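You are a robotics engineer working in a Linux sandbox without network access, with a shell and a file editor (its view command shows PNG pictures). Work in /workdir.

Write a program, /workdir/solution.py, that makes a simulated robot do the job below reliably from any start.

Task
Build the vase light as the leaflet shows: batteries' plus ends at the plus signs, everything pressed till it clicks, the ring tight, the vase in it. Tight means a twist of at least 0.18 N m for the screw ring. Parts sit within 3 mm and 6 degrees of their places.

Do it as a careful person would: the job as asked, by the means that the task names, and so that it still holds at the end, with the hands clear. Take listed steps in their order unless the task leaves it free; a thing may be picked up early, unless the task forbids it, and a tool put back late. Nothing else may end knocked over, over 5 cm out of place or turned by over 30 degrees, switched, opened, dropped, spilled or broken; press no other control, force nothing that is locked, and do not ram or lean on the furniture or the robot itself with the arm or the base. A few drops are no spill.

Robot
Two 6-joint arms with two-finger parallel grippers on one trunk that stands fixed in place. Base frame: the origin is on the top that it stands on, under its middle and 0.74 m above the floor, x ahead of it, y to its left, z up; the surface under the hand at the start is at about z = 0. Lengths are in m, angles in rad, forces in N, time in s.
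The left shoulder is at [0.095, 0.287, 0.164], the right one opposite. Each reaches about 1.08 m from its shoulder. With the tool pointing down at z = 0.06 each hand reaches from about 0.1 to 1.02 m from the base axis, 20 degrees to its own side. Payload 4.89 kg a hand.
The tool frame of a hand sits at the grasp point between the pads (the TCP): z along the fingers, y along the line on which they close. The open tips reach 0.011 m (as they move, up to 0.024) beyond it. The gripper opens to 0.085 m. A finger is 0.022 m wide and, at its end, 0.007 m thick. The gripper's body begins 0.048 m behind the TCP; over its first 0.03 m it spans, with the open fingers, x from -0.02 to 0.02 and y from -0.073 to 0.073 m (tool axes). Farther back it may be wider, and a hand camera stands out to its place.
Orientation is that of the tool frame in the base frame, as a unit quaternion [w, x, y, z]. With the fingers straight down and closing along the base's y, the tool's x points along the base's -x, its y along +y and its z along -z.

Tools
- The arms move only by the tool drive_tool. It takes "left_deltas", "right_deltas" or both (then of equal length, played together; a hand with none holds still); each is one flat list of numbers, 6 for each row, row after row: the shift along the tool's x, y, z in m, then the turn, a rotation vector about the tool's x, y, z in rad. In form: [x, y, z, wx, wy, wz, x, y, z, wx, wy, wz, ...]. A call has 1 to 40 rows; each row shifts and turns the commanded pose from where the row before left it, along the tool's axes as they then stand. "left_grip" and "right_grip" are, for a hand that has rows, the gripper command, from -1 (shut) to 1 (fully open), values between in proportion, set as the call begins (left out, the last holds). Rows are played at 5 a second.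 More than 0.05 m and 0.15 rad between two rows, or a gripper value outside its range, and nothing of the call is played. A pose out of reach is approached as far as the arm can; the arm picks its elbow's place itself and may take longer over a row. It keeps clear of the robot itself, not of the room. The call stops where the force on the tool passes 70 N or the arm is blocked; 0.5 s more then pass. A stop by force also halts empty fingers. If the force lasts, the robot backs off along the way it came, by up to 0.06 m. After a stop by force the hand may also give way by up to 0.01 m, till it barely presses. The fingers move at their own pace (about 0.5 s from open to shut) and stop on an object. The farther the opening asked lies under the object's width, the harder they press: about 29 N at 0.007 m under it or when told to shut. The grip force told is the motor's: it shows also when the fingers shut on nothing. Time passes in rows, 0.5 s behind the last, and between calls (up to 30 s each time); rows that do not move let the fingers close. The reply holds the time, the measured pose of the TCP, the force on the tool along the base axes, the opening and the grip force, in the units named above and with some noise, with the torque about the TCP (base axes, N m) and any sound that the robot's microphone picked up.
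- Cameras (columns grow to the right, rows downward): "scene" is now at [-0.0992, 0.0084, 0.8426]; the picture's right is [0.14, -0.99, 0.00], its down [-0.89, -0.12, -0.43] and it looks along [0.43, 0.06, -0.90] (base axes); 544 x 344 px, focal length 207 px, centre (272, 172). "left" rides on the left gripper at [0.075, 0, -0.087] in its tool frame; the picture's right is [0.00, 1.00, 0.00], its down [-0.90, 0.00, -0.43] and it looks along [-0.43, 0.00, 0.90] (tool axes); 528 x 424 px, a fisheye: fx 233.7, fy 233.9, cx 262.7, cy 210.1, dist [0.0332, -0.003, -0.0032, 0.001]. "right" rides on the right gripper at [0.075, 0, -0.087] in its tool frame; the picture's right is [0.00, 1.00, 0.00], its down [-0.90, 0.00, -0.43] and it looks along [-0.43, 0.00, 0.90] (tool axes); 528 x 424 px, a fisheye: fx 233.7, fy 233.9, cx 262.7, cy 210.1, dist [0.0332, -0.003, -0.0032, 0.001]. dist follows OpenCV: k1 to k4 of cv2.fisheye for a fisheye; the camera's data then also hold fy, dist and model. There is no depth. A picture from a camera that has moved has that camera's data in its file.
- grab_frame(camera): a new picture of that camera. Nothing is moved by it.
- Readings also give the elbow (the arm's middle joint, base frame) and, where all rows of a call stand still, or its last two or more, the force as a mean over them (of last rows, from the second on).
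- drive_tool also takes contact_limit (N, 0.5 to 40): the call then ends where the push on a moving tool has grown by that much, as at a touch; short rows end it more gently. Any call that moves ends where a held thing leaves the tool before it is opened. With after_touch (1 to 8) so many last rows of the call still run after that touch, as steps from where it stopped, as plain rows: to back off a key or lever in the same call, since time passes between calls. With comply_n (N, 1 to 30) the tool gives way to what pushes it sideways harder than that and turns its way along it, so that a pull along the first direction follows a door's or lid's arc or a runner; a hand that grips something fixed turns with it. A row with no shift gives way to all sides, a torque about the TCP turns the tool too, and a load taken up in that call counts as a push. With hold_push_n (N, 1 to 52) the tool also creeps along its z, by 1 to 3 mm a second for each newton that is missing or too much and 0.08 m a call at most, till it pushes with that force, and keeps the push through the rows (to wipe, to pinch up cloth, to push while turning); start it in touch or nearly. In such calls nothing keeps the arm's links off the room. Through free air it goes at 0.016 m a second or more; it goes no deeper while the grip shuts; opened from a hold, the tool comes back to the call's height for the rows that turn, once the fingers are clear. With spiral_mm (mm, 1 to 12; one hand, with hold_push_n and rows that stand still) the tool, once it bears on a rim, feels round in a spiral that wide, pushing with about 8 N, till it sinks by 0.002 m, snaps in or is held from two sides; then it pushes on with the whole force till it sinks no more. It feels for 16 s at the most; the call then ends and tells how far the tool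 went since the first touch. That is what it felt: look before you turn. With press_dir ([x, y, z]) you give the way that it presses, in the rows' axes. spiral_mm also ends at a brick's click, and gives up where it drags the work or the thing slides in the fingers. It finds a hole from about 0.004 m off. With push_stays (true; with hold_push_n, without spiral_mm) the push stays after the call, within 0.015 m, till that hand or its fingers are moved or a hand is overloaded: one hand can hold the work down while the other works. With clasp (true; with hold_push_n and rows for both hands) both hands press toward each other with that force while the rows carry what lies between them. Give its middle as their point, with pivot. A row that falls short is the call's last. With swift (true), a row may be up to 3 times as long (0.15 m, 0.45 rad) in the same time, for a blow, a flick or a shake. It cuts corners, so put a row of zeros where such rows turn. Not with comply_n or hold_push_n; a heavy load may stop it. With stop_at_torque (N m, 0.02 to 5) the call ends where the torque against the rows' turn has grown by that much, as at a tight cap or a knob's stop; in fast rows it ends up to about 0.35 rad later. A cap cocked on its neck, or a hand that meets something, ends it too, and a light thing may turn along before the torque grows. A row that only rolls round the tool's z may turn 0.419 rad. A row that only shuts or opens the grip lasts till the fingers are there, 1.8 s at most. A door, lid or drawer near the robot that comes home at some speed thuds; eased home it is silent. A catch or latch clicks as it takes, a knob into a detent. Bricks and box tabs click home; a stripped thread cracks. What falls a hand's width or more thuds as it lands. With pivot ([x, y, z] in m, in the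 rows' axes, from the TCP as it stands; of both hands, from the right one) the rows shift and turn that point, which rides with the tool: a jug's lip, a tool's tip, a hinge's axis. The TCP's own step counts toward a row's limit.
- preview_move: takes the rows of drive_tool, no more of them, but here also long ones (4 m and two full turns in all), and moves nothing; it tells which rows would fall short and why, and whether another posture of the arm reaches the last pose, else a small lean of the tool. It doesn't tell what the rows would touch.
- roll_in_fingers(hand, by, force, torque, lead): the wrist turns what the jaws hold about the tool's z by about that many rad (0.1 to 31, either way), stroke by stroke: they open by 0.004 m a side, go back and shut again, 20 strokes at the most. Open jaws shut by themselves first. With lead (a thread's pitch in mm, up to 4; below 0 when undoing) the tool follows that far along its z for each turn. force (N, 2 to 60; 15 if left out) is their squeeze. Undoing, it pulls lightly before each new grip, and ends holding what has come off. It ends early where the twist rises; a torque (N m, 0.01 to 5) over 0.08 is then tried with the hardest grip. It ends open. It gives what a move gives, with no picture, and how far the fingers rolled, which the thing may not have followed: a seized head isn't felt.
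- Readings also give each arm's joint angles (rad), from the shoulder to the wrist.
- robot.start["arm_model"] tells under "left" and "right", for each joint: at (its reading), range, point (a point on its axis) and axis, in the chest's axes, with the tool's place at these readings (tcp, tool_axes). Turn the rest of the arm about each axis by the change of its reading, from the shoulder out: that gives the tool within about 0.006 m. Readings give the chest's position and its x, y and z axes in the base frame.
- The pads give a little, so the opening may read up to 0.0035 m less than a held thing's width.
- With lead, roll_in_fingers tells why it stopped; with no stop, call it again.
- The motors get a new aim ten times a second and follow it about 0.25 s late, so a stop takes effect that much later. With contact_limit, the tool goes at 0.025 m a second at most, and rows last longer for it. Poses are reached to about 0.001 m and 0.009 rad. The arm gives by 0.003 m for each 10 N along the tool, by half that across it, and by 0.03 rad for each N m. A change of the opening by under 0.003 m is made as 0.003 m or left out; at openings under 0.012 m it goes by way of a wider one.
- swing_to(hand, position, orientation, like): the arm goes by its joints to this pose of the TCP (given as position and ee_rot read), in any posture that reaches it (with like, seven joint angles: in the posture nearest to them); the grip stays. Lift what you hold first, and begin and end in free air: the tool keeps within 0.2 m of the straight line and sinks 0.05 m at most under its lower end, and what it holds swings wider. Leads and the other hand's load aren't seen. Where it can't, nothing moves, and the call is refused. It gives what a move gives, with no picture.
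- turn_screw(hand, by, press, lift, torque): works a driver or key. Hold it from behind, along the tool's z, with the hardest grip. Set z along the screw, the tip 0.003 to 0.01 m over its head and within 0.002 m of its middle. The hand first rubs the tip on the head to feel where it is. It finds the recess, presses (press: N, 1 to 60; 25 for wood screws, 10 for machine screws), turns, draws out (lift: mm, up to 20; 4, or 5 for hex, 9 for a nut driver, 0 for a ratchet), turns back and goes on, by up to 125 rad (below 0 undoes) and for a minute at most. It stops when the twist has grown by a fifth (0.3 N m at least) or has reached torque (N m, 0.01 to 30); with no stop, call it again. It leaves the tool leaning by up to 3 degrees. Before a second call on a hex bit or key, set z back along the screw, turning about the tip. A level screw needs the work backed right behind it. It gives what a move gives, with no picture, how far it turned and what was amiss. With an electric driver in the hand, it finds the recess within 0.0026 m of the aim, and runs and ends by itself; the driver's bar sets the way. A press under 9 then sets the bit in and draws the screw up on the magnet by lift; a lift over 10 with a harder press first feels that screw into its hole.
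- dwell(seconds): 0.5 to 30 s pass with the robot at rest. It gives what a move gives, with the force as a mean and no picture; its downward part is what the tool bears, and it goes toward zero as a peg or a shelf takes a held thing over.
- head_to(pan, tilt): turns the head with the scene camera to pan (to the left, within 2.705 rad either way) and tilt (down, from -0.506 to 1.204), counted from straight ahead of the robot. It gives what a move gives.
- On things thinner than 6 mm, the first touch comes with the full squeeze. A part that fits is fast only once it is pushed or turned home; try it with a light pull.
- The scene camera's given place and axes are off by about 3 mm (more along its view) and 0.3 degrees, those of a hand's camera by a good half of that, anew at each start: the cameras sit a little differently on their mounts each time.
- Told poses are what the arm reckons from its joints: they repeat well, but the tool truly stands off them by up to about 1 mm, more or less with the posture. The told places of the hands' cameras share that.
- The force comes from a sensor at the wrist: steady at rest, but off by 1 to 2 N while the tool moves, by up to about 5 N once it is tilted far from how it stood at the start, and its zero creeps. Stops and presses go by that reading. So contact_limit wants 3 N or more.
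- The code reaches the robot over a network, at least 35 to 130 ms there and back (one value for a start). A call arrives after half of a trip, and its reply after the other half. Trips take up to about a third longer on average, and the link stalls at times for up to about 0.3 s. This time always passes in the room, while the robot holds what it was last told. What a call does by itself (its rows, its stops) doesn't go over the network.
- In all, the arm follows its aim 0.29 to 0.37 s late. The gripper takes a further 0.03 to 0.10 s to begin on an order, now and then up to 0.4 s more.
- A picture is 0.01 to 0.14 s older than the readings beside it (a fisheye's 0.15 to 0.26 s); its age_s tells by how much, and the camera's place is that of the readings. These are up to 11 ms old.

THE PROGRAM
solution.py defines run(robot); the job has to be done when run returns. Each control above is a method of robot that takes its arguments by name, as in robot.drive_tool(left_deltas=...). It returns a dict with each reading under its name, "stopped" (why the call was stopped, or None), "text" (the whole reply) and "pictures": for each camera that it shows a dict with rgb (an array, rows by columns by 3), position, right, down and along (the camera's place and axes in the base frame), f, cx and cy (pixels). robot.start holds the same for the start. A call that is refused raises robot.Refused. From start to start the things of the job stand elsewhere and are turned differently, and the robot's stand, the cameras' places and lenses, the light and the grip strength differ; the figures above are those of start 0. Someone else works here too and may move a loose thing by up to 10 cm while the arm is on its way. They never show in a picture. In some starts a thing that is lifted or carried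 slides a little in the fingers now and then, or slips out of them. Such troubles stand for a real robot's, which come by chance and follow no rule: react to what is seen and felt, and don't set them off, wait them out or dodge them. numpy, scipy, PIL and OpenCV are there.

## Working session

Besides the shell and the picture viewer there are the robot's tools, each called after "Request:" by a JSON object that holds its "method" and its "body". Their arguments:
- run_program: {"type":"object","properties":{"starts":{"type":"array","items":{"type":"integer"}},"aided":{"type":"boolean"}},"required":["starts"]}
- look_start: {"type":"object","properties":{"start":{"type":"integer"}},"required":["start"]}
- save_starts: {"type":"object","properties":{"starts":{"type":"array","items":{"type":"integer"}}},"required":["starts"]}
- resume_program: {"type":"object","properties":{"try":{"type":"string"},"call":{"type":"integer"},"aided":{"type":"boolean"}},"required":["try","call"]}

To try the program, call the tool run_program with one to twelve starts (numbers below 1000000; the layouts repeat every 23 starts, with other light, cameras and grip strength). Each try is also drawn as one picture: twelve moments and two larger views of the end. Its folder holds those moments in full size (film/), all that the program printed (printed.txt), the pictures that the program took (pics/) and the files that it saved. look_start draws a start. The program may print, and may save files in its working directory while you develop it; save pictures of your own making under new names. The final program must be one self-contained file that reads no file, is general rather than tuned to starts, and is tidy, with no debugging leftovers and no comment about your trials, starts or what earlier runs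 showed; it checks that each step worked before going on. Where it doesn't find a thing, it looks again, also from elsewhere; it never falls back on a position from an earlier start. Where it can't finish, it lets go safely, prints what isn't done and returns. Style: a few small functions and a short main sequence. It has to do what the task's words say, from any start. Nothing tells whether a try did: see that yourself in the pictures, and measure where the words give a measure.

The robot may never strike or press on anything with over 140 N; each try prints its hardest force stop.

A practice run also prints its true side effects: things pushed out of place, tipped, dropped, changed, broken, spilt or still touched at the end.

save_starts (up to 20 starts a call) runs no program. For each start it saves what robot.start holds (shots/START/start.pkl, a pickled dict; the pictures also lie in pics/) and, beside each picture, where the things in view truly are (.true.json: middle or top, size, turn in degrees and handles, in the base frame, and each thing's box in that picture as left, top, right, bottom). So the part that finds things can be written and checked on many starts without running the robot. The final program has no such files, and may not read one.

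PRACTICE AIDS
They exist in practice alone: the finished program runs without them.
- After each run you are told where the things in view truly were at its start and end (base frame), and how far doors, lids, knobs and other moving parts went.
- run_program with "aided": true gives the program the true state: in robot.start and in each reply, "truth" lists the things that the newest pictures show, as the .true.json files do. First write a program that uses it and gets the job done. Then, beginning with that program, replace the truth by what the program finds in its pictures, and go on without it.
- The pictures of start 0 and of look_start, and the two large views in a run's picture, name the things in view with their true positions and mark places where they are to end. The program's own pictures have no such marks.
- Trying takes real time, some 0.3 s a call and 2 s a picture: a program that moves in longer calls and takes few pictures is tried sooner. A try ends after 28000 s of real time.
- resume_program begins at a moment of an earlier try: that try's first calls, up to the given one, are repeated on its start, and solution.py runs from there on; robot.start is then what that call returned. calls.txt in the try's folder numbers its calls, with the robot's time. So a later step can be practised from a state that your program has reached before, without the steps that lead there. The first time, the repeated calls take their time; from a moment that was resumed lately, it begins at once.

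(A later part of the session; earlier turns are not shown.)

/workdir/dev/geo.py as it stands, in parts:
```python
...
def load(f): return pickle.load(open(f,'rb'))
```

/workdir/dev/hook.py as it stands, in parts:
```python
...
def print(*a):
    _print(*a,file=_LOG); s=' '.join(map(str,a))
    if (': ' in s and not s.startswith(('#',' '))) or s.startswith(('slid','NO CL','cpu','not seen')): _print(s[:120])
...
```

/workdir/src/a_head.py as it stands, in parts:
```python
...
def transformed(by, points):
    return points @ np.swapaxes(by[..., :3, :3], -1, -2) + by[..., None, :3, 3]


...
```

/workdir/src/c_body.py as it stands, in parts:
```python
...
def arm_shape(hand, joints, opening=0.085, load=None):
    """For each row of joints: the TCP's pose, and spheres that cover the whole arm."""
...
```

```bash
cd /workdir; sed -n 272,325p src/d_see.py; cat src/f_arm.py
```

```text
    return find[0]


def marks_at(part, height):
    return marks_of(part)[:-1] if height > ON_PLINTH else marks_of(part)


def find_part(picture, part, guess, fitted=()):
    """How sure the picture is, from 0 to 1, that the part stands near the guess, and its pose there."""
    shapes, marks = shapes_of(part, fitted), marks_at(part, guess[2, 3])
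    raised, turn = guess[2, 3] > ON_PLINTH, 0 if part.is_round else 0.12
    finds = []
    for place in (guess.copy(), picture.centred(*solids_of(part)[0], guess, nudges(turn))):
        if part.kind == "battery" and not raised and picture.camera[2, 3] < 0.2:  # in its holder, or on the table
            height = picture.fit(shapes, place, [0.004, 0.004, 0.004, 0, 0, turn])[0][2, 3]
            place[2, 3] = IN_HOLDER * (height > IN_HOLDER / 2)
        place, support = picture.fit(shapes, place, [0.004, 0.004, 0.003 * raised, 0, 0, turn])
        finds.append((support * picture.likeness(marks, place[None])[0], place))
    return max(finds, key=sureness)


def find_form(picture, part, guess):
    """Like find_part, from close above, for a part that may lie any way up; also gives its form. In doubt the guess holds."""
    finds = [(*find_part(picture, form, guess @ turn), form) for form in part.forms for turn in spins(1 if form.is_round else 12)]
    return max(finds, key=lambda find: find[0] * UPTURNED_WEIGHT[part.kind] ** (find[2].tipped == 2)
               + 0.04 * (find[2] == part and abs(step_between(guess, find[1])[5]) < 1))


def best_guess(picture, part, height, taken):
    """Where at this height under the camera, outside of the taken blocks, the part's colours show best; or None."""
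    marks = marks_at(part, height)
    shown = blurred(picture.map_of(marks[0][0], height + marks[0][1][0, 2]), 0.2 * part.size[1] / CELL) > 0.25
    ground = blurred(picture.map_of("walnut" if height > ON_PLINTH else "wood", height), 0.6 * part.size[0] / CELL) > 0.2
    steeply = norm(TABLE_GRID[..., :2] - picture.camera[:2, 3], axis=2) < 0.9 * picture.camera[2, 3]
    stride = 1 if part.size[0] < 0.06 else 2
    spots = TABLE_GRID[::stride, ::stride][(shown & ground & steeply)[::stride, ::stride]] + height * UP
    spots = spots[gap_to_blocks(np.insert(spots + 0.005 * UP, 3, 0, axis=1)[:, None], taken) > 0.003]
    if len(spots):
        tries = candidates(spots, spins(1 if part.is_round else 36))
        scores = picture.likeness(marks, tries)
        if scores.max() > 0.5:
            return tries[scores.argmax()]
    return None


def find_load(picture, part, tool, held):
    """The pose of a held part in the tool's frame, now that it may have slid down or, if it is the vase, tipped."""
    shapes = [[transformed(held, points) for points in shapes_of(part)[0]]]
    slides = np.arange(part.grip_at[2], part.size[2] + FINGERTIPS - 0.004, 0.005) - held[2, 3]
    fits = [picture.fit(shapes, tool @ pose(z=z), [0.0005, 0, 0.004, 0.04 * (part == VASE), 0, 0]) for z in slides]
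    moved, support = max(fits, key=lambda fit: fit[1] - 0.1 * (abs(step_between(tool, fit[0])[2]) > 0.0025))
    step = step_between(tool, moved)
    return stepped(pose(), step * (abs(step) > [1, 1, 0.0025, 0.012, 1, 1]) * (support > 0.58)) @ held


# ---------------------------------------------------------------------------- moving an arm

HOVER, NEAR = 0.15, 0.045  # how far behind its goal the tool stands for a first and a last look
FEEL_FROM = 0.034          # from how far behind its goal it feels its way
STIFFNESS = 2700
OPEN = 0.085
FOLDS = [(-0.1, 1.7), (-0.5, 1.9), (0.2, 1.3), (-0.15, 2.0), (0.2, 1.65)]  # lift and elbow of a waiting arm


def backed(tool, by):
    return tool @ pose(z=-by)


def approach(tools):
    """For each pose, five poses on the way down to it."""
    return tools[..., None, :, :] @ np.array([pose(z=-by) for by in np.linspace(HOVER, 0, 5)])


class Arm:
    def __init__(self, robot, hand, room):
        self.robot, self.hand, self.room = robot, hand, room
        self.reading = robot.start
        self.aim = self.tool
        self.opening = self.read("gripper_width")
        self.other = None       # the other arm
        self.load = None        # the part in the fingers
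        self.held = None        # its pose in the tool's frame
        self.taken_from = None  # where it stood
        shot = robot.start["pictures"][hand]
        self.told_mount = inv(self.tool) @ told_camera(shot)
        self.mount, self.mount_support = find_mount(shot, self.told_mount)
        self.clicked = False
        self.retreat = None     # its shoulder and upper arm, turned as far out of the other's way as they go

    def read(self, name):
        return np.array(self.reading[f"{self.hand}_{name}"])

    @property
    def tool(self):
        return frame(self.read("position"), Rotation.from_quat(np.roll(self.read("ee_rot"), -1)).as_matrix())

    def slid(self):
        """How far the load seems to have slid down in the fingers."""
        return max(self.held[2, 3] - self.load.grip_at[2], 0)

    def spheres(self, tools=None):
        joints = joints_at(self.hand, self.aim[None] if tools is None else tools)
        return arm_shape(self.hand, joints, self.opening, self.load)[1]

    def look(self):
        """A picture of the hand's camera, from which it also learns how the camera sits or how far the load has slid."""
        shot = self.robot.grab_frame(camera=self.hand)["pictures"][self.hand]
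        if self.opening == OPEN:
            self.mount, self.mount_support = max(find_mount(shot, self.told_mount), (self.mount, self.mount_support), key=lambda find: find[1])
        screens = self.room.arm_solids(self) + [block_solid(*block) for block in CAMERA_POST + [self.room.leaflet_block()]]
        screens += [transformed(self.tool, points) for points in gripper_solids(self.read("gripper_width"))]
        picture = Picture(shot, self.tool @ self.mount, screens)
        if self.load:
            self.held = find_load(picture, self.load, self.tool, self.held)
            picture.hide(picture.open, block_solid(*self.load.block(self.tool @ self.held), margin=0.005))
        return picture

    def drive(self, poses=(), opening=None, rest=0, **options):
        """Plays the poses as rows; tells whether the call was stopped on the way."""
        poses = np.array([self.aim, *poses])
        poses = np.concatenate([poses, poses[[-1] * rest]])
        if opening is not None:
            self.opening = opening
            options[f"{self.hand}_grip"] = float(np.clip(opening / 0.0425 - 1, -1, 1))
        for first in range(0, len(poses) - 1, 40):
            leg = poses[first:first + 41]
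            options[f"{self.hand}_deltas"] = step_between(leg[:-1], leg[1:]).ravel().tolist()
            self.reading = self.robot.drive_tool(**options)
            self.clicked |= any(word in self.reading["text"] for word in ("snap", "click"))
            self.aim = leg[-1]
            if "on the row's line" in self.reading["text"]:
                way = step_between(leg[0], leg[-1])[:3]
                self.aim = stepped(leg[0], np.r_[way * (step_between(leg[0], self.tool)[:3] @ way) / (way @ way), 0, 0, 0])
            elif self.reading["stopped"] or self.falls_short() or "commanded pose" in self.reading["text"]:
                self.aim = self.tool
            if self.reading["stopped"]:
                return True
        return False

    def falls_short(self):
        """Whether the tool stands farther off its aim than the force on it explains."""
        return norm(step_between(self.aim, self.tool)[:3]) > 0.005 + norm(self.read("contact_force")) / STIFFNESS

    def follow(self, poses, opening=None):
        """A move through free air, which has to arrive with its load."""
        for _ in range(2):
            stopped = self.drive(poses, opening, rest=2)
            self.check_grip()
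            short = norm(step_between(poses[-1], self.tool)[:3])
            if short < 0.003:
                return
            self.aim, poses = self.tool, line(self.tool, poses[-1])
            if stopped or short > 0.02:
                break
        self.bar(poses[-1])
        raise Trouble(f"the {self.hand} hand did not arrive")

    def bar(self, tool):
        self.room.barred.setdefault(self.hand, []).append(joints_at(self.hand, tool))

    def check_grip(self):
        part = self.load
        if part and abs(self.read("gripper_width") - self.opening) > (0.008 if part == PLINTH else 0.004):
            self.load = None
            self.room.lost(part, self.tool)
            raise Trouble(f"the {part.name} is not in the fingers")

    def move(self, goal, opening=None):
        self.follow(line(self.aim, goal), opening)

    def rise(self, height):
        """Goes straight up, as far as it can, till the TCP is this high."""
        if self.aim[2, 3] < height - 0.001:
            self.drive(line(self.aim, pose(z=height - self.aim[2, 3]) @ self.aim), rest=2)
            self.check_grip()

    def settle(self, goal):
        """Moves to the goal and takes out the last fraction of a millimetre across the tool."""
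        self.move(goal)
        for _ in range(2):
            error = step_between(self.tool, goal)
            if norm(error[:2]) > 0.0004:
                self.move(self.aim @ pose(*error[:2], yaw=error[5]))

    def feel(self, depth, force=5.0, spacing=0.003, way=None):
        """Goes straight ahead, or this way, by up to this depth; tells whether it met this force, and eases off."""
        way = self.aim[:3, 2] if way is None else way
        stopped = self.drive(line(self.aim, pose(*way * depth) @ self.aim, spacing), contact_limit=force)
        push = -self.read("contact_force") @ way
        if push > 8:
            self.drive([pose(*way * (3 - push) / STIFFNESS) @ self.aim])
        return stopped or push > force / 2

    def lower(self, goal, way):
        """Feels its way to the goal, where a touch has to be felt twice; tells whether there was one."""
        return all(self.feel((goal - self.aim)[:3, 3] @ way, way=way) and (goal - self.tool)[:3, 3] @ way > 0.002 for _ in range(2))

    def clearance(self, joints, blocks, opening, load=None, other=None):
        """For each row of joints, the room that the arm has; below 0 where it can't stand so."""
        spheres = arm_shape(self.hand, np.nan_to_num(joints), opening, load)[1]
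        other = self.other.retreat if other is None else other
        gaps = [gap_to_blocks(spheres[:, COLUMN.stop:], blocks),
                gap_to_blocks(spheres[:, LINKS], CAMERA_POST) - 0.02,
                self.room.gap_to_strange(spheres[:, WRIST]),
                gap_to_spheres(spheres[:, COLUMN.stop:HAND.start], other) - 0.02,
                gap_to_spheres(spheres[:, HAND], other) - 0.037,
                gap_to_spheres(spheres[:, HAND], spheres[:, TRUNK]) - 0.037]
        return np.where(((joints >= JOINT_LOW) & (joints <= JOINT_HIGH)).all(1), np.min(gaps, 0), -1.0)

    def route(self, goal, margin, other):
        """Joint waypoints to the goal that pass over the table's things and by the other spheres, or None."""
        blocks = self.room.blocks()

        def room_at(joints):
            hand = arm_shape(self.hand, np.nan_to_num(joints), self.opening, self.load)[1][:, HAND]
            above = (hand[..., 2] - hand[..., 3]).min(1) - CLUTTER_HEIGHT
            return np.minimum(above, self.clearance(joints, blocks, self.opening, self.load, other))

        ends = joints_at(self.hand, np.array([self.aim, goal]))
        room_at_ends = room_at(ends)
        if gap_to_spheres(self.spheres(goal[None])[:, COLUMN.stop:], other)[0] < 0.02:
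            return None

        def is_clear(joints):
            from_ends = cdist(joints * JOINT_COST, ends * JOINT_COST)
            return room_at(joints) > np.minimum(margin, (room_at_ends - 0.003 + 0.03 * from_ends).min(1))

        vias = ends[RANDOM.integers(2, size=300)] + RANDOM.normal(size=(300, 6)) * [0.6, 0.4, 0.5, 0, 0, 0.8]
        raised = joints_at(self.hand, np.array([pose(z=z) @ tool for z in (0.06, 0.15) for tool in (self.aim, goal)]))
        vias = np.vstack([np.nan_to_num(raised), vias])
        nodes = np.vstack([ends, vias[is_clear(vias)]])
        cost = cdist(nodes * JOINT_COST, nodes * JOINT_COST) + 0.15
        for _ in range(150):
            distance, previous = dijkstra(cost, indices=1, return_predecessors=True)
            if np.isinf(distance[0]):
                break
            path = [0]
            while path[-1] != 1:
                path.append(previous[path[-1]])
            blocked = [(a, b) for a, b in zip(path, path[1:])
                       if not is_clear(np.linspace(nodes[a], nodes[b], int(cost[a, b] / 0.04))).all()]
            if not blocked:
                return nodes[path]
            for a, b in blocked:
                cost[a, b] = cost[b, a] = np.inf
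        return None

    def run_route(self, waypoints, opening=None):
        poses = []
        for a, b in zip(waypoints, waypoints[1:]):
            tools = arm_shape(self.hand, np.linspace(a, b, 400))[0]
            steps = step_between(tools[:-1], tools[1:])
            rows = np.cumsum(np.maximum(norm(steps[:, :3], axis=1) / 0.043, norm(steps[:, 3:], axis=1) / 0.13))
            count = int(rows[-1]) + 1
            poses += [*tools[1 + np.searchsorted(rows, rows[-1] * np.arange(1, count) / count)], tools[-1], tools[-1]]
        self.follow(poses[:-1], opening)

    def stands(self):
        """Rows of joints at which this arm can wait, from turned inward to as far outward as it gets."""
        stands, here = [], joints_at(self.hand, self.aim)
        for heading in np.linspace(-0.8, 2.8, 19) * SIDE[self.hand]:
            folds = np.array([[heading, lift, elbow, 0, 0, here[5]] for lift, elbow in FOLDS])
            free = self.clearance(folds, self.room.blocks(), self.opening, self.load, self.other.spheres()[0, COLUMN]) > 0.012
            if not free.any() and (heading - here[0]) * SIDE[self.hand] > 0:
                break
            stands += list(folds[free])
        return np.array(stands or [here])

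    def stand_aside(self, spheres, wanted=0.06):
        """Takes this arm away from the spheres, if it is nearer than wanted; tells whether it is clear of them."""
        gap = gap_to_spheres(self.spheres(), spheres)[0]
        if gap < wanted:
            stands, other = self.stands(), self.other.spheres()[0]
            tools, shapes = arm_shape(self.hand, stands, self.opening, self.load)
            away = gap_to_spheres(shapes[:, COLUMN.stop:], spheres)
            merit = np.minimum(away, wanted + 0.08) - 0.02 * norm((stands - joints_at(self.hand, self.aim)) * JOINT_COST, axis=1)
            merit += np.minimum(self.clearance(stands, self.room.blocks(), self.opening, self.load, other), 0.05)
            routes = (self.route(tools[i], 0.008, other) for i in np.argsort(-merit)[:5] if away[i] > gap + 0.01)
            waypoints = next((route for route in routes if route is not None), None)
            if waypoints is not None:
                self.run_route(waypoints)
        return gap_to_spheres(self.spheres()[:, COLUMN.stop:], spheres)[0] > 0.025

    def travel(self, tools, opening=None):
        """Goes to the first of these poses, with the other arm out of the way of them all."""
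        needed = joints_at(self.hand, np.array(tools))
        for margin in (0.02, 0.01, 0.005, 0.002):
            spheres = arm_shape(self.hand, needed, self.opening, self.load)[1][:, COLUMN.stop:].reshape(-1, 4)
            if not self.other.stand_aside(spheres):
                self.stand_aside(self.other.spheres()[0], 0.25)
                self.other.stand_aside(spheres)
            waypoints = self.route(tools[0], margin, self.other.spheres()[0])
            if waypoints is not None:
                return self.run_route(waypoints, opening)
            waypoints = self.route(tools[0], margin, self.other.retreat)
            if waypoints is not None:
                needed = np.vstack([needed, *np.linspace(waypoints[:-1], waypoints[1:], 8)])
        self.bar(tools[0])
        raise Trouble(f"the {self.hand} arm finds no free way")

    def rate(self, ways, blocks, opening, load=None, least=0.002):
        """How well each of these series of poses suits this arm; -inf if it has less than the least room."""
        joints = joints_at(self.hand, ways.reshape(-1, 4, 4))
        room = self.clearance(joints, blocks, opening, load)
        for barred in self.room.barred.get(self.hand, []):
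            room[norm(joints - barred, axis=1) < 0.15] = -1
        room = room.reshape(len(ways), -1).min(1)
        joints = np.nan_to_num(joints.reshape(len(ways), -1, 6)[:, 0])
        way = norm((joints - joints_at(self.hand, self.aim)) * JOINT_COST, axis=1)
        stretch = np.maximum(1.0 - joints[:, 2], 0)
        return np.where(room > least, np.minimum(room, 0.03) / 0.01 - way - 2 * stretch, -np.inf)
```

```bash
cd /workdir; cat src/g_job.py
```

```text
# ---------------------------------------------------------------------------- choosing grips and places

def best_of(merit):
    """The index of the best merit, or of one nearly as good, so that a second try differs from the first."""
    return np.unravel_index(np.argmax(merit + RANDOM.uniform(0, 0.5, merit.shape)), merit.shape)


def grips(part, lean=0.0, across=False):
    """Poses of the TCP in the part's frame; across also gives those over the handle's length."""
    count = 24 if part.handle[0] == part.handle[1] else 4 if across else 2
    return pose(*part.grip_at) @ spins(count) @ pose(z=-0.016, pitch=lean) @ pose(z=0.016) @ TOOL_DOWN


def rate_picks(arm, part, place, tools, least=0.002):
    blocks = arm.room.blocks(without=[part, PLINTH] if place[2, 3] > ON_PLINTH else [part])
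    return arm.rate(approach(place @ tools), blocks, max(part.opening_for(tool) for tool in tools), least=least)


def rate_seats(arm, part, plinth, tools):
    beside = [other.block(other.on(plinth)) for other in STEPS[STEPS.index(COVER):STEPS.index(part)] if other.seat[:2] != part.seat[:2]]
    gone = [PLINTH] + [form for other in STEPS[:STEPS.index(part) + 1] for form in other.forms]
    merit = arm.rate(approach(part.on(plinth) @ tools), arm.room.blocks(without=gone) + beside, part.width_in(tools[0]) + 0.012)
    return np.min([np.roll(merit, k) for k in range(6)], 0) if part == RING and len(tools) > 1 else merit  # room to turn it


def can_finish(arms, plinth):
    """Whether, with the plinth at this pose, some hand gets at the place of each part that is still to come."""
    return all(any(np.isfinite(rate_seats(arm, part, plinth, grips(part))).any() for arm in arms)
               for part in STEPS if part not in arms[0].room.fitted)


def direct_grip(arms, part, place, plinth):
    """The arm and the grip that can both take the part from this place and seat it, or None."""
    seats = np.array([rate_seats(arm, part, plinth, grips(part)) for arm in arms])
    merit = np.array([rate_picks(arm, part, place, grips(part)) for arm in arms])
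    merit += seats if part.kind == "battery" else seats.max(1, keepdims=True)
    which, grip = best_of(merit)
    return (arms[which], grips(part)[grip]) if np.isfinite(merit).any() else None


def best_grip(arms, part, place, tools):
    """The arm, and the one of these grips, that best take the part from this place; or None."""
    merit = np.array([rate_picks(arm, part, place, tools) for arm in arms])
    which, grip = best_of(merit)
    return (arms[which], tools[grip]) if np.isfinite(merit).any() else None


def any_grip(arms, part, place):
    """The arm and the most upright grip that can take the part from this place, if need be with the pads' edges."""
    for aside, lean in product((0, 0.008), (0, 0.2, 0.35, 0.5)):
        tools = np.concatenate([grips(part, a * lean, across=True) @ pose(b * aside) for a, b in product((-1, 1), repeat=2)])
        plan = best_grip(arms, part, place, tools[[part.width_in(tool) < 0.07 for tool in tools]])
        if plan:
            return plan
    raise Trouble(f"no hand gets at the {part.name}")


def free_spot(arm, suits=lambda spot: True):
    """A bare place on the table, near to where the load stood, where the hand can set it down and that suits."""
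    part = arm.load
    for margin in (0.04, 0.015):
        points = RANDOM.permutation(arm.room.bare_spots(np.hypot(*part.size[:2]) / 2 + margin))[:1500]
        spots = [pose(*point, RANDOM.uniform(-np.pi, np.pi)) for point in points]
        for spot in sorted(spots, key=lambda spot: apart(spot, arm.taken_from)):
            if rate_picks(arm, part, spot, inv(arm.held)[None], margin / 2 - 0.005)[0] > -2 and suits(spot):
                return spot
    raise Trouble(f"there is no free place for the {part.name}")


def plan_shift(arms):
    """An arm, a grip and a short, free slide of the plinth after which all parts can be seated."""
    room = arms[0].room
    start = room.places[PLINTH]
    slides = RANDOM.normal(0, [0.08, 0.08, 0.7], (1500, 3))
    sizes = norm(slides * [1, 1, 0.06], axis=1)
    for x, y, yaw in slides[np.argsort(sizes)][np.sort(sizes) > 0.03]:
        way = line(start, start @ pose(x, y, yaw=yaw))
        if room.can_slide(way) and all(can_finish(arms, stepped(start, share * step_between(start, way[-1]))) for share in (1, 0.6)):
            merit = np.array([np.min([rate_picks(arm, PLINTH, place, grips(PLINTH)) for place in (start, *way)], 0) for arm in arms])
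            if np.isfinite(merit).any():
                which, grip = best_of(merit)
                return arms[which], grips(PLINTH)[grip], way[-1]
    raise Trouble("the plinth stands where the hands can't work on it")


# ---------------------------------------------------------------------------- taking and putting down

def lookouts(arm, goal, opening):
    """Two poses, in the goal's frame, to look at it from: where there is room, with the camera nearly over it."""
    for height in (HOVER, NEAR):
        aside = 0.04 - (height + 0.055) * max(goal[2, 0], 0)
        offsets = np.array([pose(-share * aside, 0, -height) for share in (1, 0.5, 0)])
        room = arm.clearance(joints_at(arm.hand, goal @ offsets), arm.room.blocks(), opening, arm.load)
        yield offsets[np.argmax(room >= min(0.008, room[-1] - 0.001))]


def home_in(arm, thing, goal, merit, opening=None):
    """Comes down to just short of goal(), looking at the thing twice; False if it is gone, or merit() rules the goal out."""
    planned = goal()
    high, low = lookouts(arm, planned, opening or arm.opening)

    def is_there(closely):
        return arm.room.locate(arm, thing, closely) and norm(step_between(planned, goal()) * [1, 1, 1, 0.1, 0.1, 0.1]) < 0.025

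    arm.travel([planned @ high, planned @ low, *approach(planned)], opening)
    if is_there(closely=False) and np.isfinite(merit()).any():
        arm.move(goal() @ low)
        if is_there(closely=True):
            arm.move(backed(goal(), NEAR))
            return True
        arm.move(planned @ high)
    return False


def come_over(arm, part, grip):
    """Brings the open fingers over the part; False if it is not as it was."""
    places = arm.room.places
    return home_in(arm, part, lambda: places[part] @ grip, lambda: rate_picks(arm, part, places[part], grip[None]), part.opening_for(grip))


def grasp(arm, part, grip):
    """Feels its way down beside the part and shuts the fingers on it."""
    room, place = arm.room, arm.room.places[part]
    goal = place @ grip
    arm.settle(backed(goal, FEEL_FROM))
    touched = arm.lower(goal, goal[:3, 2])
    if step_between(arm.tool, goal)[2] > 0.003 + 0.013 * norm(goal[:2, 2]) + 0.003 * (place[2, 3] > ON_PLINTH):
        arm.bar(goal)
        tips = [arm.tool @ pose(0, side * (arm.opening / 2 + 0.004), FINGERTIPS) for side in (-1, 1)]
        room.snags += [(tip, (0.01, 0.002, 0.002), 0.0) for tip in tips if touched]
        raise Trouble(f"the fingers don't get down beside the {part.name}")
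    arm.drive(opening=0.0, rest=1)
    arm.opening, arm.load, arm.held, arm.taken_from = part.width_in(grip), part, inv(grip), room.places.pop(part)
    arm.check_grip()
    room.snags.clear()


def take(arm, part, grip):
    """Grips the part; False if it is not as it was."""
    is_there = come_over(arm, part, grip)
    if is_there:
        grasp(arm, part, grip)
    return is_there


def release(arm, rise):
    part = arm.load
    arm.room.places[part] = arm.tool @ arm.held
    arm.load = None
    arm.drive(opening=arm.opening + (0.006 if part.kind == "battery" else 0.012), rest=1)
    arm.move(backed(arm.aim, rise))


def set_down(arm, spot):
    goal = spot @ inv(arm.held)
    arm.travel(approach(goal))
    arm.move(pose(z=FEEL_FROM) @ goal)
    arm.lower(pose(z=-0.012 - arm.slid()) @ goal, -UP)
    arm.check_grip()
    if arm.tool[2, 3] > goal[2, 3] + 0.012 + arm.slid():
        arm.room.snags.append(arm.load.block(spot))
        raise Trouble(f"something is in the way under the {arm.load.name}")
    arm.held = inv(arm.tool) @ frame((arm.tool @ arm.held)[:3, 3] * [1, 1, 0], spot[:3, :3])
    release(arm, HOVER)
    if LEANING_COVER in arm.room.places:
        arm.room.lost(LEANING_COVER, spot)


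def shift_plinth(arms):
    arm, grip, goal = plan_shift(arms)
    if take(arm, PLINTH, grip):
        arm.drive(line(arm.aim, goal @ inv(arm.held), 0.012), rest=2)
        if RING in arm.room.fitted:     # it is held by the ring, which may have come loose
            tighten(arm)
        release(arm, HOVER)
        arm.room.locate(arm, PLINTH)


def slanted_grip(arms, part, place):
    """The arm and the grip that can take a fallen part so as to put it down a quarter turn farther up; or None."""
    tools = [grips(part, lean)[:1 if part.tipped == 1 else None] for lean in (0.75, 0.85, 0.95)]
    return best_grip(arms, part, place, np.concatenate(tools))


def turn_up(arms, part):
    """Looks closely at a fallen part and turns it up by a quarter turn; where there is no room for that, lays it elsewhere."""
    places = arms[0].room.places
    arm, grip = any_grip(arms, part, places[part])
    if not come_over(arm, part, grip):
        return
    slanted = slanted_grip(arms, part, places[part])
    if slanted:
        arm.move(backed(arm.aim, HOVER - NEAR))
        arm, grip = slanted
        arm.travel(approach(places[part] @ grip), part.opening_for(grip))
    grasp(arm, part, grip)
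    arm.move(backed(arm.aim, HOVER))
    if slanted:
        arm.load = LEANING_COVER if part.kind == "cover" else part.forms[part.tipped - 1]
        arm.held = arm.held @ pose(yaw=np.arctan2(-grip[0, 1], grip[1, 1])) @ turned_up(part, arm.load)
    set_down(arm, free_spot(arm, lambda spot: arm.load.tipped < 1 or slanted_grip(arms, arm.load, spot)))


def fetch(arms, part):
    """Ends with the part in a hand that can seat it; what stands awkwardly is first moved."""
    room = arms[0].room
    for _ in range(8):
        place, plinth = room.search(arms, part), room.search(arms, PLINTH)
        if not can_finish(arms, plinth):
            shift_plinth(arms)
            continue
        plan = place[2, 3] < ON_PLINTH and direct_grip(arms, part, place, plinth)
        arm, grip = plan or any_grip(arms, part, place)
        if take(arm, part, grip):
            arm.move(backed(arm.aim, HOVER))
            if plan:
                return arm
            set_down(arm, free_spot(arm, lambda spot: direct_grip(arms, part, spot, plinth)))
    raise Trouble(f"the {part.name} could not be picked up")


# ---------------------------------------------------------------------------- screwing the ring on

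def roll_range(arm):
    """How far the hand can roll back and ahead where it stands."""
    angles = np.linspace(-6, 6, 121)
    joints = joints_at(arm.hand, arm.aim) - np.outer(angles, np.eye(6)[5])
    room = arm.clearance(joints, arm.room.blocks(without=[PLINTH]), arm.opening + 0.012, other=arm.other.spheres()[0])
    blocked = angles[room < min(0.001, room[60] - 0.002)]
    return blocked[blocked < 0].max(initial=-6) + 0.1, blocked[blocked > 0].min(initial=6) - 0.1


def run_down(arm):
    """Turns the ring, which stands on its thread, stroke by stroke till it meets its stop; False if it meets none."""
    start, turned, angle = arm.aim, 0.0, 0.0
    first, last = roll_range(arm)

    def turn_to(goal, pace, press, **options):
        stroke = np.linspace(angle, goal, int(abs(goal - angle) / pace) + 2)[1:]
        sunk = np.minimum(turned + np.maximum(stroke - angle, 0), THREAD_ANGLE) * THREAD_PITCH / (2 * np.pi)
        stopped = arm.drive([start @ pose(z=z + press, yaw=a) for a, z in zip(stroke, sunk)], **options)
        return joints_at(arm.hand, start)[5] - joints_at(arm.hand, arm.aim)[5], stopped

    for _ in range(40):
        if angle > last - 0.3:
            arm.drive(opening=RING.handle[0] + 0.012, rest=1)
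            angle, _ = turn_to(first, 0.4, 0)
            arm.drive(opening=0.0, rest=1)
            arm.opening = RING.handle[0]
            arm.check_grip()
        quick = THREAD_ANGLE - 1.3 - turned
        goal, pace = (min(last, angle + quick), 0.3) if quick > 0.3 else (last, 0.08)
        now, stopped = turn_to(goal, pace, 0.0015, stop_at_torque=0.12)
        turned, angle = turned + now - angle, now
        print("ring", round(turned, 2), round(angle, 2), arm.read("moment"), arm.read("contact_force"))  # DEBUG
        if stopped and (last - angle > 0.3 or turned > THREAD_ANGLE + 4):
            return True
        if turned > THREAD_ANGLE + 6:
            break
    return False


def tighten(arm):
    """Twists the ring in small steps, bearing down on it so that the plinth stays; tells whether it is tight."""
    arm.drive([backed(arm.aim, -0.005)], rest=2)
    for _ in range(7):
        arm.drive([arm.aim @ pose(yaw=0.04)], rest=2)
        print("tighten", arm.read("moment"), arm.read("contact_force"))  # DEBUG
        if arm.read("moment")[2] > 0.32:
            break
    twist = arm.read("moment")[2]
    arm.drive([backed(arm.aim, 0.005)])
    return twist > 0.25


# ---------------------------------------------------------------------------- fitting

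def over_seat(arm, part, tools, opening=None):
    """Comes to just over the part's seat, with one of the poses tools() in the part's frame; gives the pose at home."""
    room = arm.room
    for _ in range(4):
        plinth = room.search([arm], PLINTH)
        merit = rate_seats(arm, part, plinth, tools())
        if np.isinf(merit).all():
            break
        if part == RING:    # rolled back, for a long first stroke
            merit += 3 * np.nan_to_num(joints_at(arm.hand, part.on(plinth) @ tools())[:, 5])
        best, = best_of(merit)

        def home():
            return part.on(room.places[PLINTH]) @ tools()[best]

        if home_in(arm, PLINTH, home, lambda: rate_seats(arm, part, room.places[PLINTH], tools())[best], opening):
            return home()
    raise Trouble(f"the {arm.hand} hand can't get over the place of the {part.name}")


def seat(arm):
    """Puts the load in its place and presses it in; tells whether it is home."""
    room, part = arm.room, arm.load
    turns = spins(24 if part.is_round else 2 if part == COVER else 1)
    home = over_seat(arm, part, lambda: turns @ inv(arm.held))
    arm.settle(backed(home, FEEL_FROM))
    arm.clicked = False
    touched = arm.feel(FEEL_FROM + 0.006 + arm.slid(), 5, 0.002)
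    print(part.name, "touch", (step_between(arm.tool, home)[:3] * 1000).round(1), touched)  # DEBUG
    if touched and not arm.clicked and (part.clicks or step_between(arm.tool, home)[2] > part.rests + 0.002):
        arm.feel(step_between(arm.tool, home)[2] + 0.012, 22 if part.clicks else 6 if part == VASE else 12, 0.0012)
        print(part.name, "pressed", (step_between(arm.tool, home)[:3] * 1000).round(1), arm.clicked)  # DEBUG
    arm.check_grip()
    high = step_between(arm.tool, home)[2]
    if not (arm.clicked or touched and -0.005 - arm.slid() < high < part.rests + 0.004):
        raise Trouble(f"the {part.name} does not go in")
    if part.clicks and not arm.clicked and not (room.locate(arm, PLINTH) and apart(part.on(room.places[PLINTH]), home @ arm.held) < 0.004):
        raise Trouble(f"the {part.name} is not over its place")
    return finish(arm, arm.clicked or not part.clicks)


def finish(arm, is_home):
    """Lets go of a part that is in its place, after screwing it tight if it is the ring."""
    part = arm.load
    if part == RING:
        is_home = any(run_down(arm) and tighten(arm) for _ in range(2))
    release(arm, HOVER)
    if part == VASE and not arm.room.shows_vase(arm):
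        arm.room.lost(VASE, arm.room.places[VASE])
        return False
    return is_home


def press_home(arms, part):
    """Presses a part that lies in its place with the shut fingertips; tells whether it is home."""
    tips = pose(z=part.size[2] + FINGERTIPS - part.grip_at[2]) @ grips(part)
    arm = max(arms, key=lambda arm: rate_seats(arm, part, arm.room.places[PLINTH], tips).max())
    home = over_seat(arm, part, lambda: tips, 0.0)
    arm.settle(backed(home, part.rests + 0.008))
    arm.clicked = False
    touched = arm.feel(part.rests + 0.023, 30, 0.0012)
    high = step_between(arm.tool, home)[2]
    print(part.name, "fingertips: ", round(high * 1000, 1), arm.clicked)  # DEBUG
    arm.move(backed(home, HOVER))
    return arm.clicked or touched and abs(high) < 0.002


def fit_once(arms, part):
    """One try at a part, from wherever it is; tells whether it is home."""
    room = arms[0].room
    for _ in range(6):
        if room.form_of(part).tipped:
            turn_up(arms, room.form_of(part))
    room.search(arms, PLINTH)
    place = room.search(arms, part)
    if not room.is_in_seat(part):
        return seat(fetch(arms, part))
    if part == RING:
        arm, grip = direct_grip(arms, part, place, room.places[PLINTH]) or any_grip(arms, part, place)
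        return take(arm, part, grip) and finish(arm, False)
    return not part.clicks or press_home(arms, part)


def back_off(arms):
    for arm in arms:
        if arm.aim[2, 3] < 0.13 and not arm.load and arm.read("grasp_force") > 5 and arm.read("gripper_width") > 0.003:
            arm.drive(opening=min(arm.read("gripper_width") + 0.008, OPEN), rest=1)
        if arm.load == PLINTH:
            release(arm, HOVER)
        arm.rise(0.2)


def put_back(arms):
    for arm in arms:
        if arm.load:
            set_down(arm, free_spot(arm))


def fit(arms, part, tried):
    room = arms[0].room
    if tried % 4 == 3:      # what was ruled out gets another chance
        room.snags.clear()
        room.barred.clear()
    back_off(arms)
    put_back(arms)
    if not fit_once(arms, part):
        raise Trouble("it is not home")
    room.places.pop(part, None)
    room.fitted.append(part)


def let_go(arms, tried):
    """Empties the hands, on a free place if there is one, else on what is under them."""
    back_off(arms)
    for arm in arms:
        if arm.load and tried > 1:
            arm.lower(pose(z=-arm.aim[2, 3]) @ arm.aim, -UP)
            release(arm, HOVER)
    put_back(arms)


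def works(name, step, tries=12):
    """Repeats a step till it runs without trouble; tells whether it did."""
    for tried in range(tries):
        try:
            step(tried)
            return True
        except Exception as trouble:
            print(f"{name}: {trouble}")
            if not isinstance(trouble, Trouble): import traceback; print(traceback.format_exc())  # DEBUG
    return False


def run(robot):
    room = Room(robot)
    room.arms = arms = [Arm(robot, hand, room) for hand in SIDE]
    arms[0].other, arms[1].other = arms[1], arms[0]
    if not (works("survey", room.survey) and all(works(part.name, partial(fit, arms, part)) for part in STEPS)):
        works("letting go", partial(let_go, arms), 4)
        print("Not in place:", ", ".join(part.name for part in STEPS if part not in room.fitted))
```

```bash
cd /workdir; grep -H leant runs/*/log.txt | cut -c1-400; cat dev/hook.py | head -80; cat dev/allfake.sh
```

```text
runs/030_start309/log.txt:#331 t670 r feel<lower<set_down n16 [-0.2949, -0.0249, 0.0705] F [-0.2, 0.2, 0.8] w 0.0558 24.4 the right forearm leant on something, up to 77 N hardest press of base, trunk or arm so far: 75 N stops so far: 1 stopped in row 4 (right hand): the arm was blocked (forearm on something outside); the commanded pose is now the measured one
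runs/030_start309/log.txt:#332 t673 r feel<lower<set_down n19 [-0.2977, -0.0178, 0.071] F [-0.7, 1.0, 0.9] w 0.0558 24.7 the right forearm leant on something, up to 74 N hardest press of base, trunk or arm so far: 75 N stops so far: 2 stopped in row 8 (right hand): the arm was blocked (forearm on something outside); the commanded pose is now the measured one
runs/031_start302/log.txt:#452 t806 l feel<lower<take n12 [0.3348, 0.0886, 0.049] F [-1.5, 0.8, 1.1] w 0.0536 0.0 the left forearm leant on something, up to 79 N hardest press of base, trunk or arm so far: 79 N stops so far: 1 stopped in row 12 (left hand): the arm was blocked (forearm on something outside); the commanded pose is now the measured one
runs/033_start231/log.txt:#36 t202 r travel<set_down<put_back n21 [0.2515, 0.0759, 0.1297] F [-1.2, 0.4, -2.3] w 0.0607 28.8 the right wrist leant on something, up to 7 N

# ---- practice only: a log of all calls and the pictures with their truth
import pickle as _pk, sys as _sys, time as _time
_LOG=open('log.txt','w',buffering=1); _print=print
def print(*a):
    _print(*a,file=_LOG); s=' '.join(map(str,a))
    if (': ' in s and not s.startswith(('#',' '))) or s.startswith(('slid','NO CL','cpu','not seen')): _print(s[:120])
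def _true(t):
    k=t['name'].split()[-1]; yaw=np.radians(t['yaw'])+(np.pi/2 if k=='battery' else 0)
    return pose(*t['centre'][:2],t['centre'][2]-0.007 if k=='battery' else max(0,t['foot_top_z'][0]),yaw)
_notice0=Room.notice
def _notice(self,picture,wanted=None):
    before=dict(self.places); seen=_notice0(self,picture,wanted); out=[]
    for p in seen+[p for p in self.places if p not in before]:
        ts=[_true(t) for t in self.robot.truth if t['name'].split()[-1]==p.kind]; P=self.places[p]; s=p.kind[:3]+['','~','^'][int(p.tipped)]
        if p not in before: s+='+NEW'+str(P[:3,3].round(3))
        elif apart(P,before[p])>.012: s+='+MOVED'+str(P[:3,3].round(3))
        if ts:
            e=step_between(min(ts,key=lambda t:apart(t,P)),P); s+='(%.1f %.1f%s)'%(e[0]*1000,e[1]*1000,'' if p.is_round else ' %.1fd'%np.degrees(e[5]))+('!WRONG' if norm(e[:2])>.012 else '')
        out.append(s)
    print('      seen',*out)
    if wanted and wanted not in seen: print('not seen',wanted.name)
    return seen
Room.notice=_notice
_form0=find_form
def find_form(picture,part,guess):
    r=_form0(picture,part,guess); t=[t for t in _SPY[0].truth if t['name'].split()[-1]==part.kind]
    print(f"form: {part.kind} {part.tipped}->{r[2].tipped} {r[0]:.2f} yaw {np.degrees(step_between(guess,r[1])[5]):.0f}",*[f"true {x['tilt']} off {norm(r[1][:2,3]-x['centre'][:2])*1000:.0f}" for x in t]); return r
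_SPY=[]
_look0=Arm.look
def _look(self):
    h=self.held; p=_look0(self)
    if self.load and norm(h-self.held)>1e-4: print('      slid by',round((self.held[2,3]-h[2,3])*1000,1),round((self.held[1,3]-h[1,3])*1000) or '')
    return p
Arm.look=_look
class _Spy:
    def __init__(s,r): _SPY.append(s); s._r=r; s.start=r.start; s.Refused=r.Refused; s.truth=r.start.get('truth') or []; s.n=0; s.last={k:v for k,v in r.start.items() if k!='pictures'}; s.seen={}
    def __getattr__(s,name):
        def call(**kw):
            f=_sys._getframe(1); who=[]; room=None; part=None
            while f and len(who)<12:
                who.append(f.f_code.co_name); o=f.f_locals.get('self')
                if isinstance(o,Room): room=o
                if isinstance(o,Arm): room=o.room
                if part is None and isinstance(f.f_locals.get('part'),Part): part=f.f_locals['part'].name
                f=f.f_back
            who=[w for w in who if w not in('_follow','works','is_there','<genexpr>','drive','follow','run_route','look','_look','locate','_core_run','run','fit','fit_once','<module>','_run_code','_run_module_as_main')][:3]
            r=getattr(s._r,name)(**kw); s.n+=1
            if name=='grab_frame':
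                s.truth=r.get('truth') or []; c=kw['camera']
                _pk.dump(dict(pic=r['pictures'][c],truth=s.truth,pose=s.last,who=who,part=part,camera=c,n=s.n,
                    arms={a.hand:dict(aim=a.aim,opening=a.opening,load=a.load and a.load.name+'~'*int(a.load.tipped),held=a.held,mount=a.mount) for a in room.arms},table=room.table,leaflet=room.leaflet,
                    places={p.name+'~'*p.tipped:v for p,v in room.places.items()},last_seen={p.name:v for p,v in room.last_seen.items()},fitted=[p.name for p in room.fitted]),open(f'p{s.n:03d}.pkl','wb'))
                print(f'#{s.n} pic {c} {part} {who}')
                for t in s.truth:
                    k=t['name']; cur=(t['centre'],t['yaw'],t['tilt'])
                    if k!='battery' and k in s.seen and k.split()[-1] in [p.kind for p in STEPS+[PLINTH]] and (norm(np.subtract(cur[0],s.seen[k][0]))>0.0025 or abs(cur[2]-s.seen[k][2])>20) and not any(a.load and a.load.kind==k.split()[-1] for a in room.arms): print('      moved',k,s.seen[k],'->',cur)
                    s.seen[k]=cur
                    for a in room.arms:
                        if a.load and a.load.kind==k.split()[-1] and norm(np.subtract(t['centre'],a.tool[:3,3]))<0.08:
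                            print('      in hand',k,(transformed(inv(a.tool),np.array([t['centre']]))[0]*1000).round(1),'tilt',t['tilt'],'size',t['size'],t['foot_top_z'])
            else:
                s.last={k:v for k,v in r.items() if k!='pictures'}; h='left' if 'left_deltas' in kw else 'right'
                ex=[l for l in r['text'].split('\n') if not l.startswith(('t:','left_','right_','chest','head','left joints','right joints'))]
                print(f"#{s.n} t{r['t']:.0f} {h[0]} {'<'.join(who)} n{len(kw.get(h+'_deltas',[]))//6}",r[h+'_position'],'F',r[h+'_contact_force'],'w',r[h+'_gripper_width'],r[h+'_grasp_force'],*[e[:150] for e in ex])
            return r
        return call
_core_run=run
def run(robot):
    t=_time.process_time(); _core_run(_Spy(robot)); print('cpu',round(_time.process_time()-t,1))
cd /workdir; (timeout 500 python3 dev/fake.py 0 1 2 3 4 5 6 7 8 9 10 > /tmp/f1.txt 2>&1 & timeout 500 python3 dev/fake.py 11 12 13 14 15 16 17 18 19 20 21 22 > /tmp/f2.txt 2>&1; wait); cat /tmp/f1.txt /tmp/f2.txt | sed 's/calls.*pics [0-9]*//; s/(0.00,-*0) //g'| cut -c1-260
```

```bash
cd /workdir; python3 - <<'E'
import pickle
d=pickle.load(open('shots/0/start.pkl','rb'))
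import pprint
pprint.pprint(d['arm_model'],width=160)
E
```

```text
{'left': {'at': [-0.25953, -0.15708, 0.0, 1.84464, 1.68704, 1.57115, -0.25953],
          'axis': [[0.0, 0.0, -1.0],
                   [-0.2565, 0.9665, 0.0],
                   [0.0, 0.0, 0.0],
                   [-0.2565, 0.9665, 0.0],
                   [0.2565, -0.9665, 0.0],
                   [0.9665, 0.2565, -0.0005],
                   [0.0006, -0.0002, 1.0]],
          'point': [[0.06, 0.42, 0.0],
                    [0.0954, 0.2866, 0.0],
                    [0.0954, 0.2866, 0.0],
                    [-0.0024, 0.3962, 0.4198],
                    [0.3739, 0.4961, 0.3741],
                    [0.4064, 0.3733, 0.3741],
                    [0.503, 0.399, 0.2741]],
          'range': [[-2.96706, 2.96706], [-1.65806, 1.95477], [0.0, 0.0], [0.03491, 2.86234], [-1.15192, 4.76475], [-2.96706, 2.96706], [-3.05433, 3.05433]],
          'slides': [False, False, False, False, False, False, False],
          'tcp': [0.5029, 0.399, 0.132],
          'tool_axes': [[-1.0, 0.0, 0.0006], [0.0, 1.0, 0.0002], [-0.0006, 0.0002, -1.0]]},
 'right': {'at': [0.36338, 0.20874, 0.0, 1.38335, 1.59191, 1.57149, 0.36425],
           'axis': [[0.0, 0.0, 1.0],
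                    [-0.3554, 0.9347, 0.0],
                    [0.0, 0.0, 0.0],
                    [-0.3554, 0.9347, 0.0],
                    [0.3554, -0.9347, 0.0],
                    [-0.9347, -0.3554, 0.0002],
                    [0.0001, -0.0007, -1.0]],
           'point': [[0.06, -0.42, 0.0],
                     [0.011, -0.291, 0.0],
                     [0.011, -0.291, 0.0],
                     [0.1398, -0.3822, 0.4158],
                     [0.5062, -0.2429, 0.4075],
                     [0.461, -0.1242, 0.4075],
                     [0.5545, -0.0887, 0.3075]],
           'range': [[-2.96706, 2.96706], [-1.65806, 1.95477], [0.0, 0.0], [0.03491, 2.86234], [-1.15192, 4.76475], [-2.96706, 2.96706], [-3.05433, 3.05433]],
           'slides': [False, False, False, False, False, False, False],
           'tcp': [0.5545, -0.0888, 0.1654],
           'tool_axes': [[-1.0, 0.0009, -0.0001], [0.0009, 1.0, -0.0007], [0.0001, -0.0007, -1.0]]}}
```

```bash
cd /workdir; export OMP_NUM_THREADS=1; cat src/*.py > /tmp/core.py; cat > /tmp/t1.py <<'E'
import sys; sys.path.insert(0,'/tmp')
from core import *
def info(hand,j):
    j=np.array([j]); T,S=arm_shape(hand,j); S=S[0]
    fore=S[16:24]; out=[]
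    for k in range(31,len(S)):
        d=(norm(fore[:,:3]-S[k,:3],axis=1)-fore[:,3]-S[k,3]); out.append((round(d.min(),3),k-31,int(d.argmin())))
    print(hand,j[0],'tcp',T[0,:3,3].round(3),'z',T[0,:3,2].round(2),sorted(out)[:4])
    print('   forearm',fore[[0,-1],:3].round(3).tolist(),'wrist',S[24:31,:3].round(3).tolist())
    # forearm in the tool frame
    print('   forearm in tool',transformed(inv(T[0]),fore[-3:,:3]).round(3).tolist())
info('left',[-0.91,0.36,2.49,-0.41,0.65,-2.19])
info('right',[2.36,0.43,2.05,-0.06,-0.75,1.66])
for roll in np.linspace(-3,3,7): info('left',[-0.91,0.36,2.49,0,0,roll])
E
python3 /tmp/t1.py
```

```text
left [-0.91  0.36  2.49 -0.41  0.65 -2.19] tcp [0.334 0.087 0.049] z [ 0.67  0.12 -0.73] [(np.float64(0.062), 2, 7), (np.float64(0.063), 3, 7), (np.float64(0.071), 8, 7), (np.float64(0.073), 1, 7)]
   forearm [[0.152, 0.302, 0.562], [0.221, 0.213, 0.186]] wrist [[0.245, 0.231, 0.186], [0.202, 0.198, 0.186], [0.158, 0.164, 0.186], [0.115, 0.131, 0.186], [0.115, 0.131, 0.186], [0.143, 0.094, 0.206], [0.172, 0.058, 0.226]]
   forearm in tool [[0.091, -0.172, -0.249], [0.06, -0.157, -0.205], [0.029, -0.143, -0.161]]
right [ 2.36  0.43  2.05 -0.06 -0.75  1.66] tcp [-0.293 -0.026  0.07 ] z [ 0.45  0.51 -0.73] [(np.float64(0.049), 5, 7), (np.float64(0.055), 3, 7), (np.float64(0.056), 6, 7), (np.float64(0.058), 2, 7)]
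   forearm [[-0.066, -0.295, 0.55], [-0.237, -0.126, 0.241]] wrist [[-0.216, -0.104, 0.241], [-0.254, -0.143, 0.241], [-0.293, -0.182, 0.241], [-0.331, -0.221, 0.241], [-0.331, -0.221, 0.241], [-0.367, -0.186, 0.244], [-0.402, -0.15, 0.247]]
   forearm in tool [[0.146, 0.177, -0.218], [0.117, 0.143, -0.184], [0.089, 0.108, -0.151]]
left [-0.91  0.36  2.49  0.    0.   -3.  ] tcp [ 0.177  0.052 -0.056] z [ 0.  0. -1.] [(np.float64(0.083), 0, 7), (np.float64(0.084), 1, 7), (np.float64(0.093), 2, 7), (np.float64(0.111), 3, 7)]
   forearm [[0.152, 0.302, 0.562], [0.221, 0.213, 0.186]] wrist [[0.245, 0.231, 0.186], [0.202, 0.198, 0.186], [0.158, 0.164, 0.186], [0.115, 0.131, 0.186], [0.115, 0.131, 0.186], [0.146, 0.091, 0.186], [0.177, 0.052, 0.186]]
   forearm in tool [[-0.112, -0.151, -0.349], [-0.096, -0.149, -0.296], [-0.08, -0.147, -0.242]]
left [-0.91  0.36  2.49  0.    0.   -2.  ] tcp [ 0.177  0.052 -0.056] z [ 0.  0. -1.] [(np.float64(0.083), 0, 7), (np.float64(0.084), 1, 7), (np.float64(0.093), 2, 7), (np.float64(0.111), 3, 7)]
   forearm [[0.152, 0.302, 0.562], [0.221, 0.213, 0.186]] wrist [[0.245, 0.231, 0.186], [0.202, 0.198, 0.186], [0.158, 0.164, 0.186], [0.115, 0.131, 0.186], [0.115, 0.131, 0.186], [0.146, 0.091, 0.186], [0.177, 0.052, 0.186]]
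   forearm in tool [[0.067, -0.176, -0.349], [0.074, -0.161, -0.296], [0.08, -0.147, -0.242]]
left [-0.91  0.36  2.49  0.    0.   -1.  ] tcp [ 0.177  0.052 -0.056] z [ 0.  0. -1.] [(np.float64(0.083), 0, 7), (np.float64(0.084), 1, 7), (np.float64(0.093), 2, 7), (np.float64(0.098), 5, 7)]
   forearm [[0.152, 0.302, 0.562], [0.221, 0.213, 0.186]] wrist [[0.245, 0.231, 0.186], [0.202, 0.198, 0.186], [0.158, 0.164, 0.186], [0.115, 0.131, 0.186], [0.115, 0.131, 0.186], [0.146, 0.091, 0.186], [0.177, 0.052, 0.186]]
   forearm in tool [[0.184, -0.039, -0.349], [0.175, -0.025, -0.296], [0.167, -0.012, -0.242]]
left [-0.91  0.36  2.49  0.    0.    0.  ] tcp [ 0.177  0.052 -0.056] z [ 0.  0. -1.] [(np.float64(0.083), 0, 7), (np.float64(0.084), 1, 7), (np.float64(0.093), 2, 7), (np.float64(0.111), 3, 7)]
   forearm [[0.152, 0.302, 0.562], [0.221, 0.213, 0.186]] wrist [[0.245, 0.231, 0.186], [0.202, 0.198, 0.186], [0.158, 0.164, 0.186], [0.115, 0.131, 0.186], [0.115, 0.131, 0.186], [0.146, 0.091, 0.186], [0.177, 0.052, 0.186]]
   forearm in tool [[0.132, 0.134, -0.349], [0.116, 0.134, -0.296], [0.1, 0.134, -0.242]]
left [-0.91  0.36  2.49  0.    0.    1.  ] tcp [ 0.177  0.052 -0.056] z [ 0.  0. -1.] [(np.float64(0.083), 0, 7), (np.float64(0.084), 1, 7), (np.float64(0.093), 2, 7), (np.float64(0.111), 3, 7)]
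   forearm [[0.152, 0.302, 0.562], [0.221, 0.213, 0.186]] wrist [[0.245, 0.231, 0.186], [0.202, 0.198, 0.186], [0.158, 0.164, 0.186], [0.115, 0.131, 0.186], [0.115, 0.131, 0.186], [0.146, 0.091, 0.186], [0.177, 0.052, 0.186]]
   forearm in tool [[-0.041, 0.184, -0.349], [-0.05, 0.17, -0.296], [-0.059, 0.157, -0.242]]
left [-0.91  0.36  2.49  0.    0.    2.  ] tcp [ 0.177  0.052 -0.056] z [ 0.  0. -1.] [(np.float64(0.083), 0, 7), (np.float64(0.084), 1, 7), (np.float64(0.093), 2, 7), (np.float64(0.106), 7, 7)]
   forearm [[0.152, 0.302, 0.562], [0.221, 0.213, 0.186]] wrist [[0.245, 0.231, 0.186], [0.202, 0.198, 0.186], [0.158, 0.164, 0.186], [0.115, 0.131, 0.186], [0.115, 0.131, 0.186], [0.146, 0.091, 0.186], [0.177, 0.052, 0.186]]
   forearm in tool [[-0.177, 0.064, -0.349], [-0.17, 0.05, -0.296], [-0.163, 0.035, -0.242]]
left [-0.91  0.36  2.49  0.    0.    3.  ] tcp [ 0.177  0.052 -0.056] z [ 0.  0. -1.] [(np.float64(0.083), 0, 7), (np.float64(0.084), 1, 7), (np.float64(0.093), 2, 7), (np.float64(0.111), 3, 7)]
   forearm [[0.152, 0.302, 0.562], [0.221, 0.213, 0.186]] wrist [[0.245, 0.231, 0.186], [0.202, 0.198, 0.186], [0.158, 0.164, 0.186], [0.115, 0.131, 0.186], [0.115, 0.131, 0.186], [0.146, 0.091, 0.186], [0.177, 0.052, 0.186]]
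   forearm in tool [[-0.15, -0.114, -0.349], [-0.134, -0.116, -0.296], [-0.118, -0.119, -0.242]]
```

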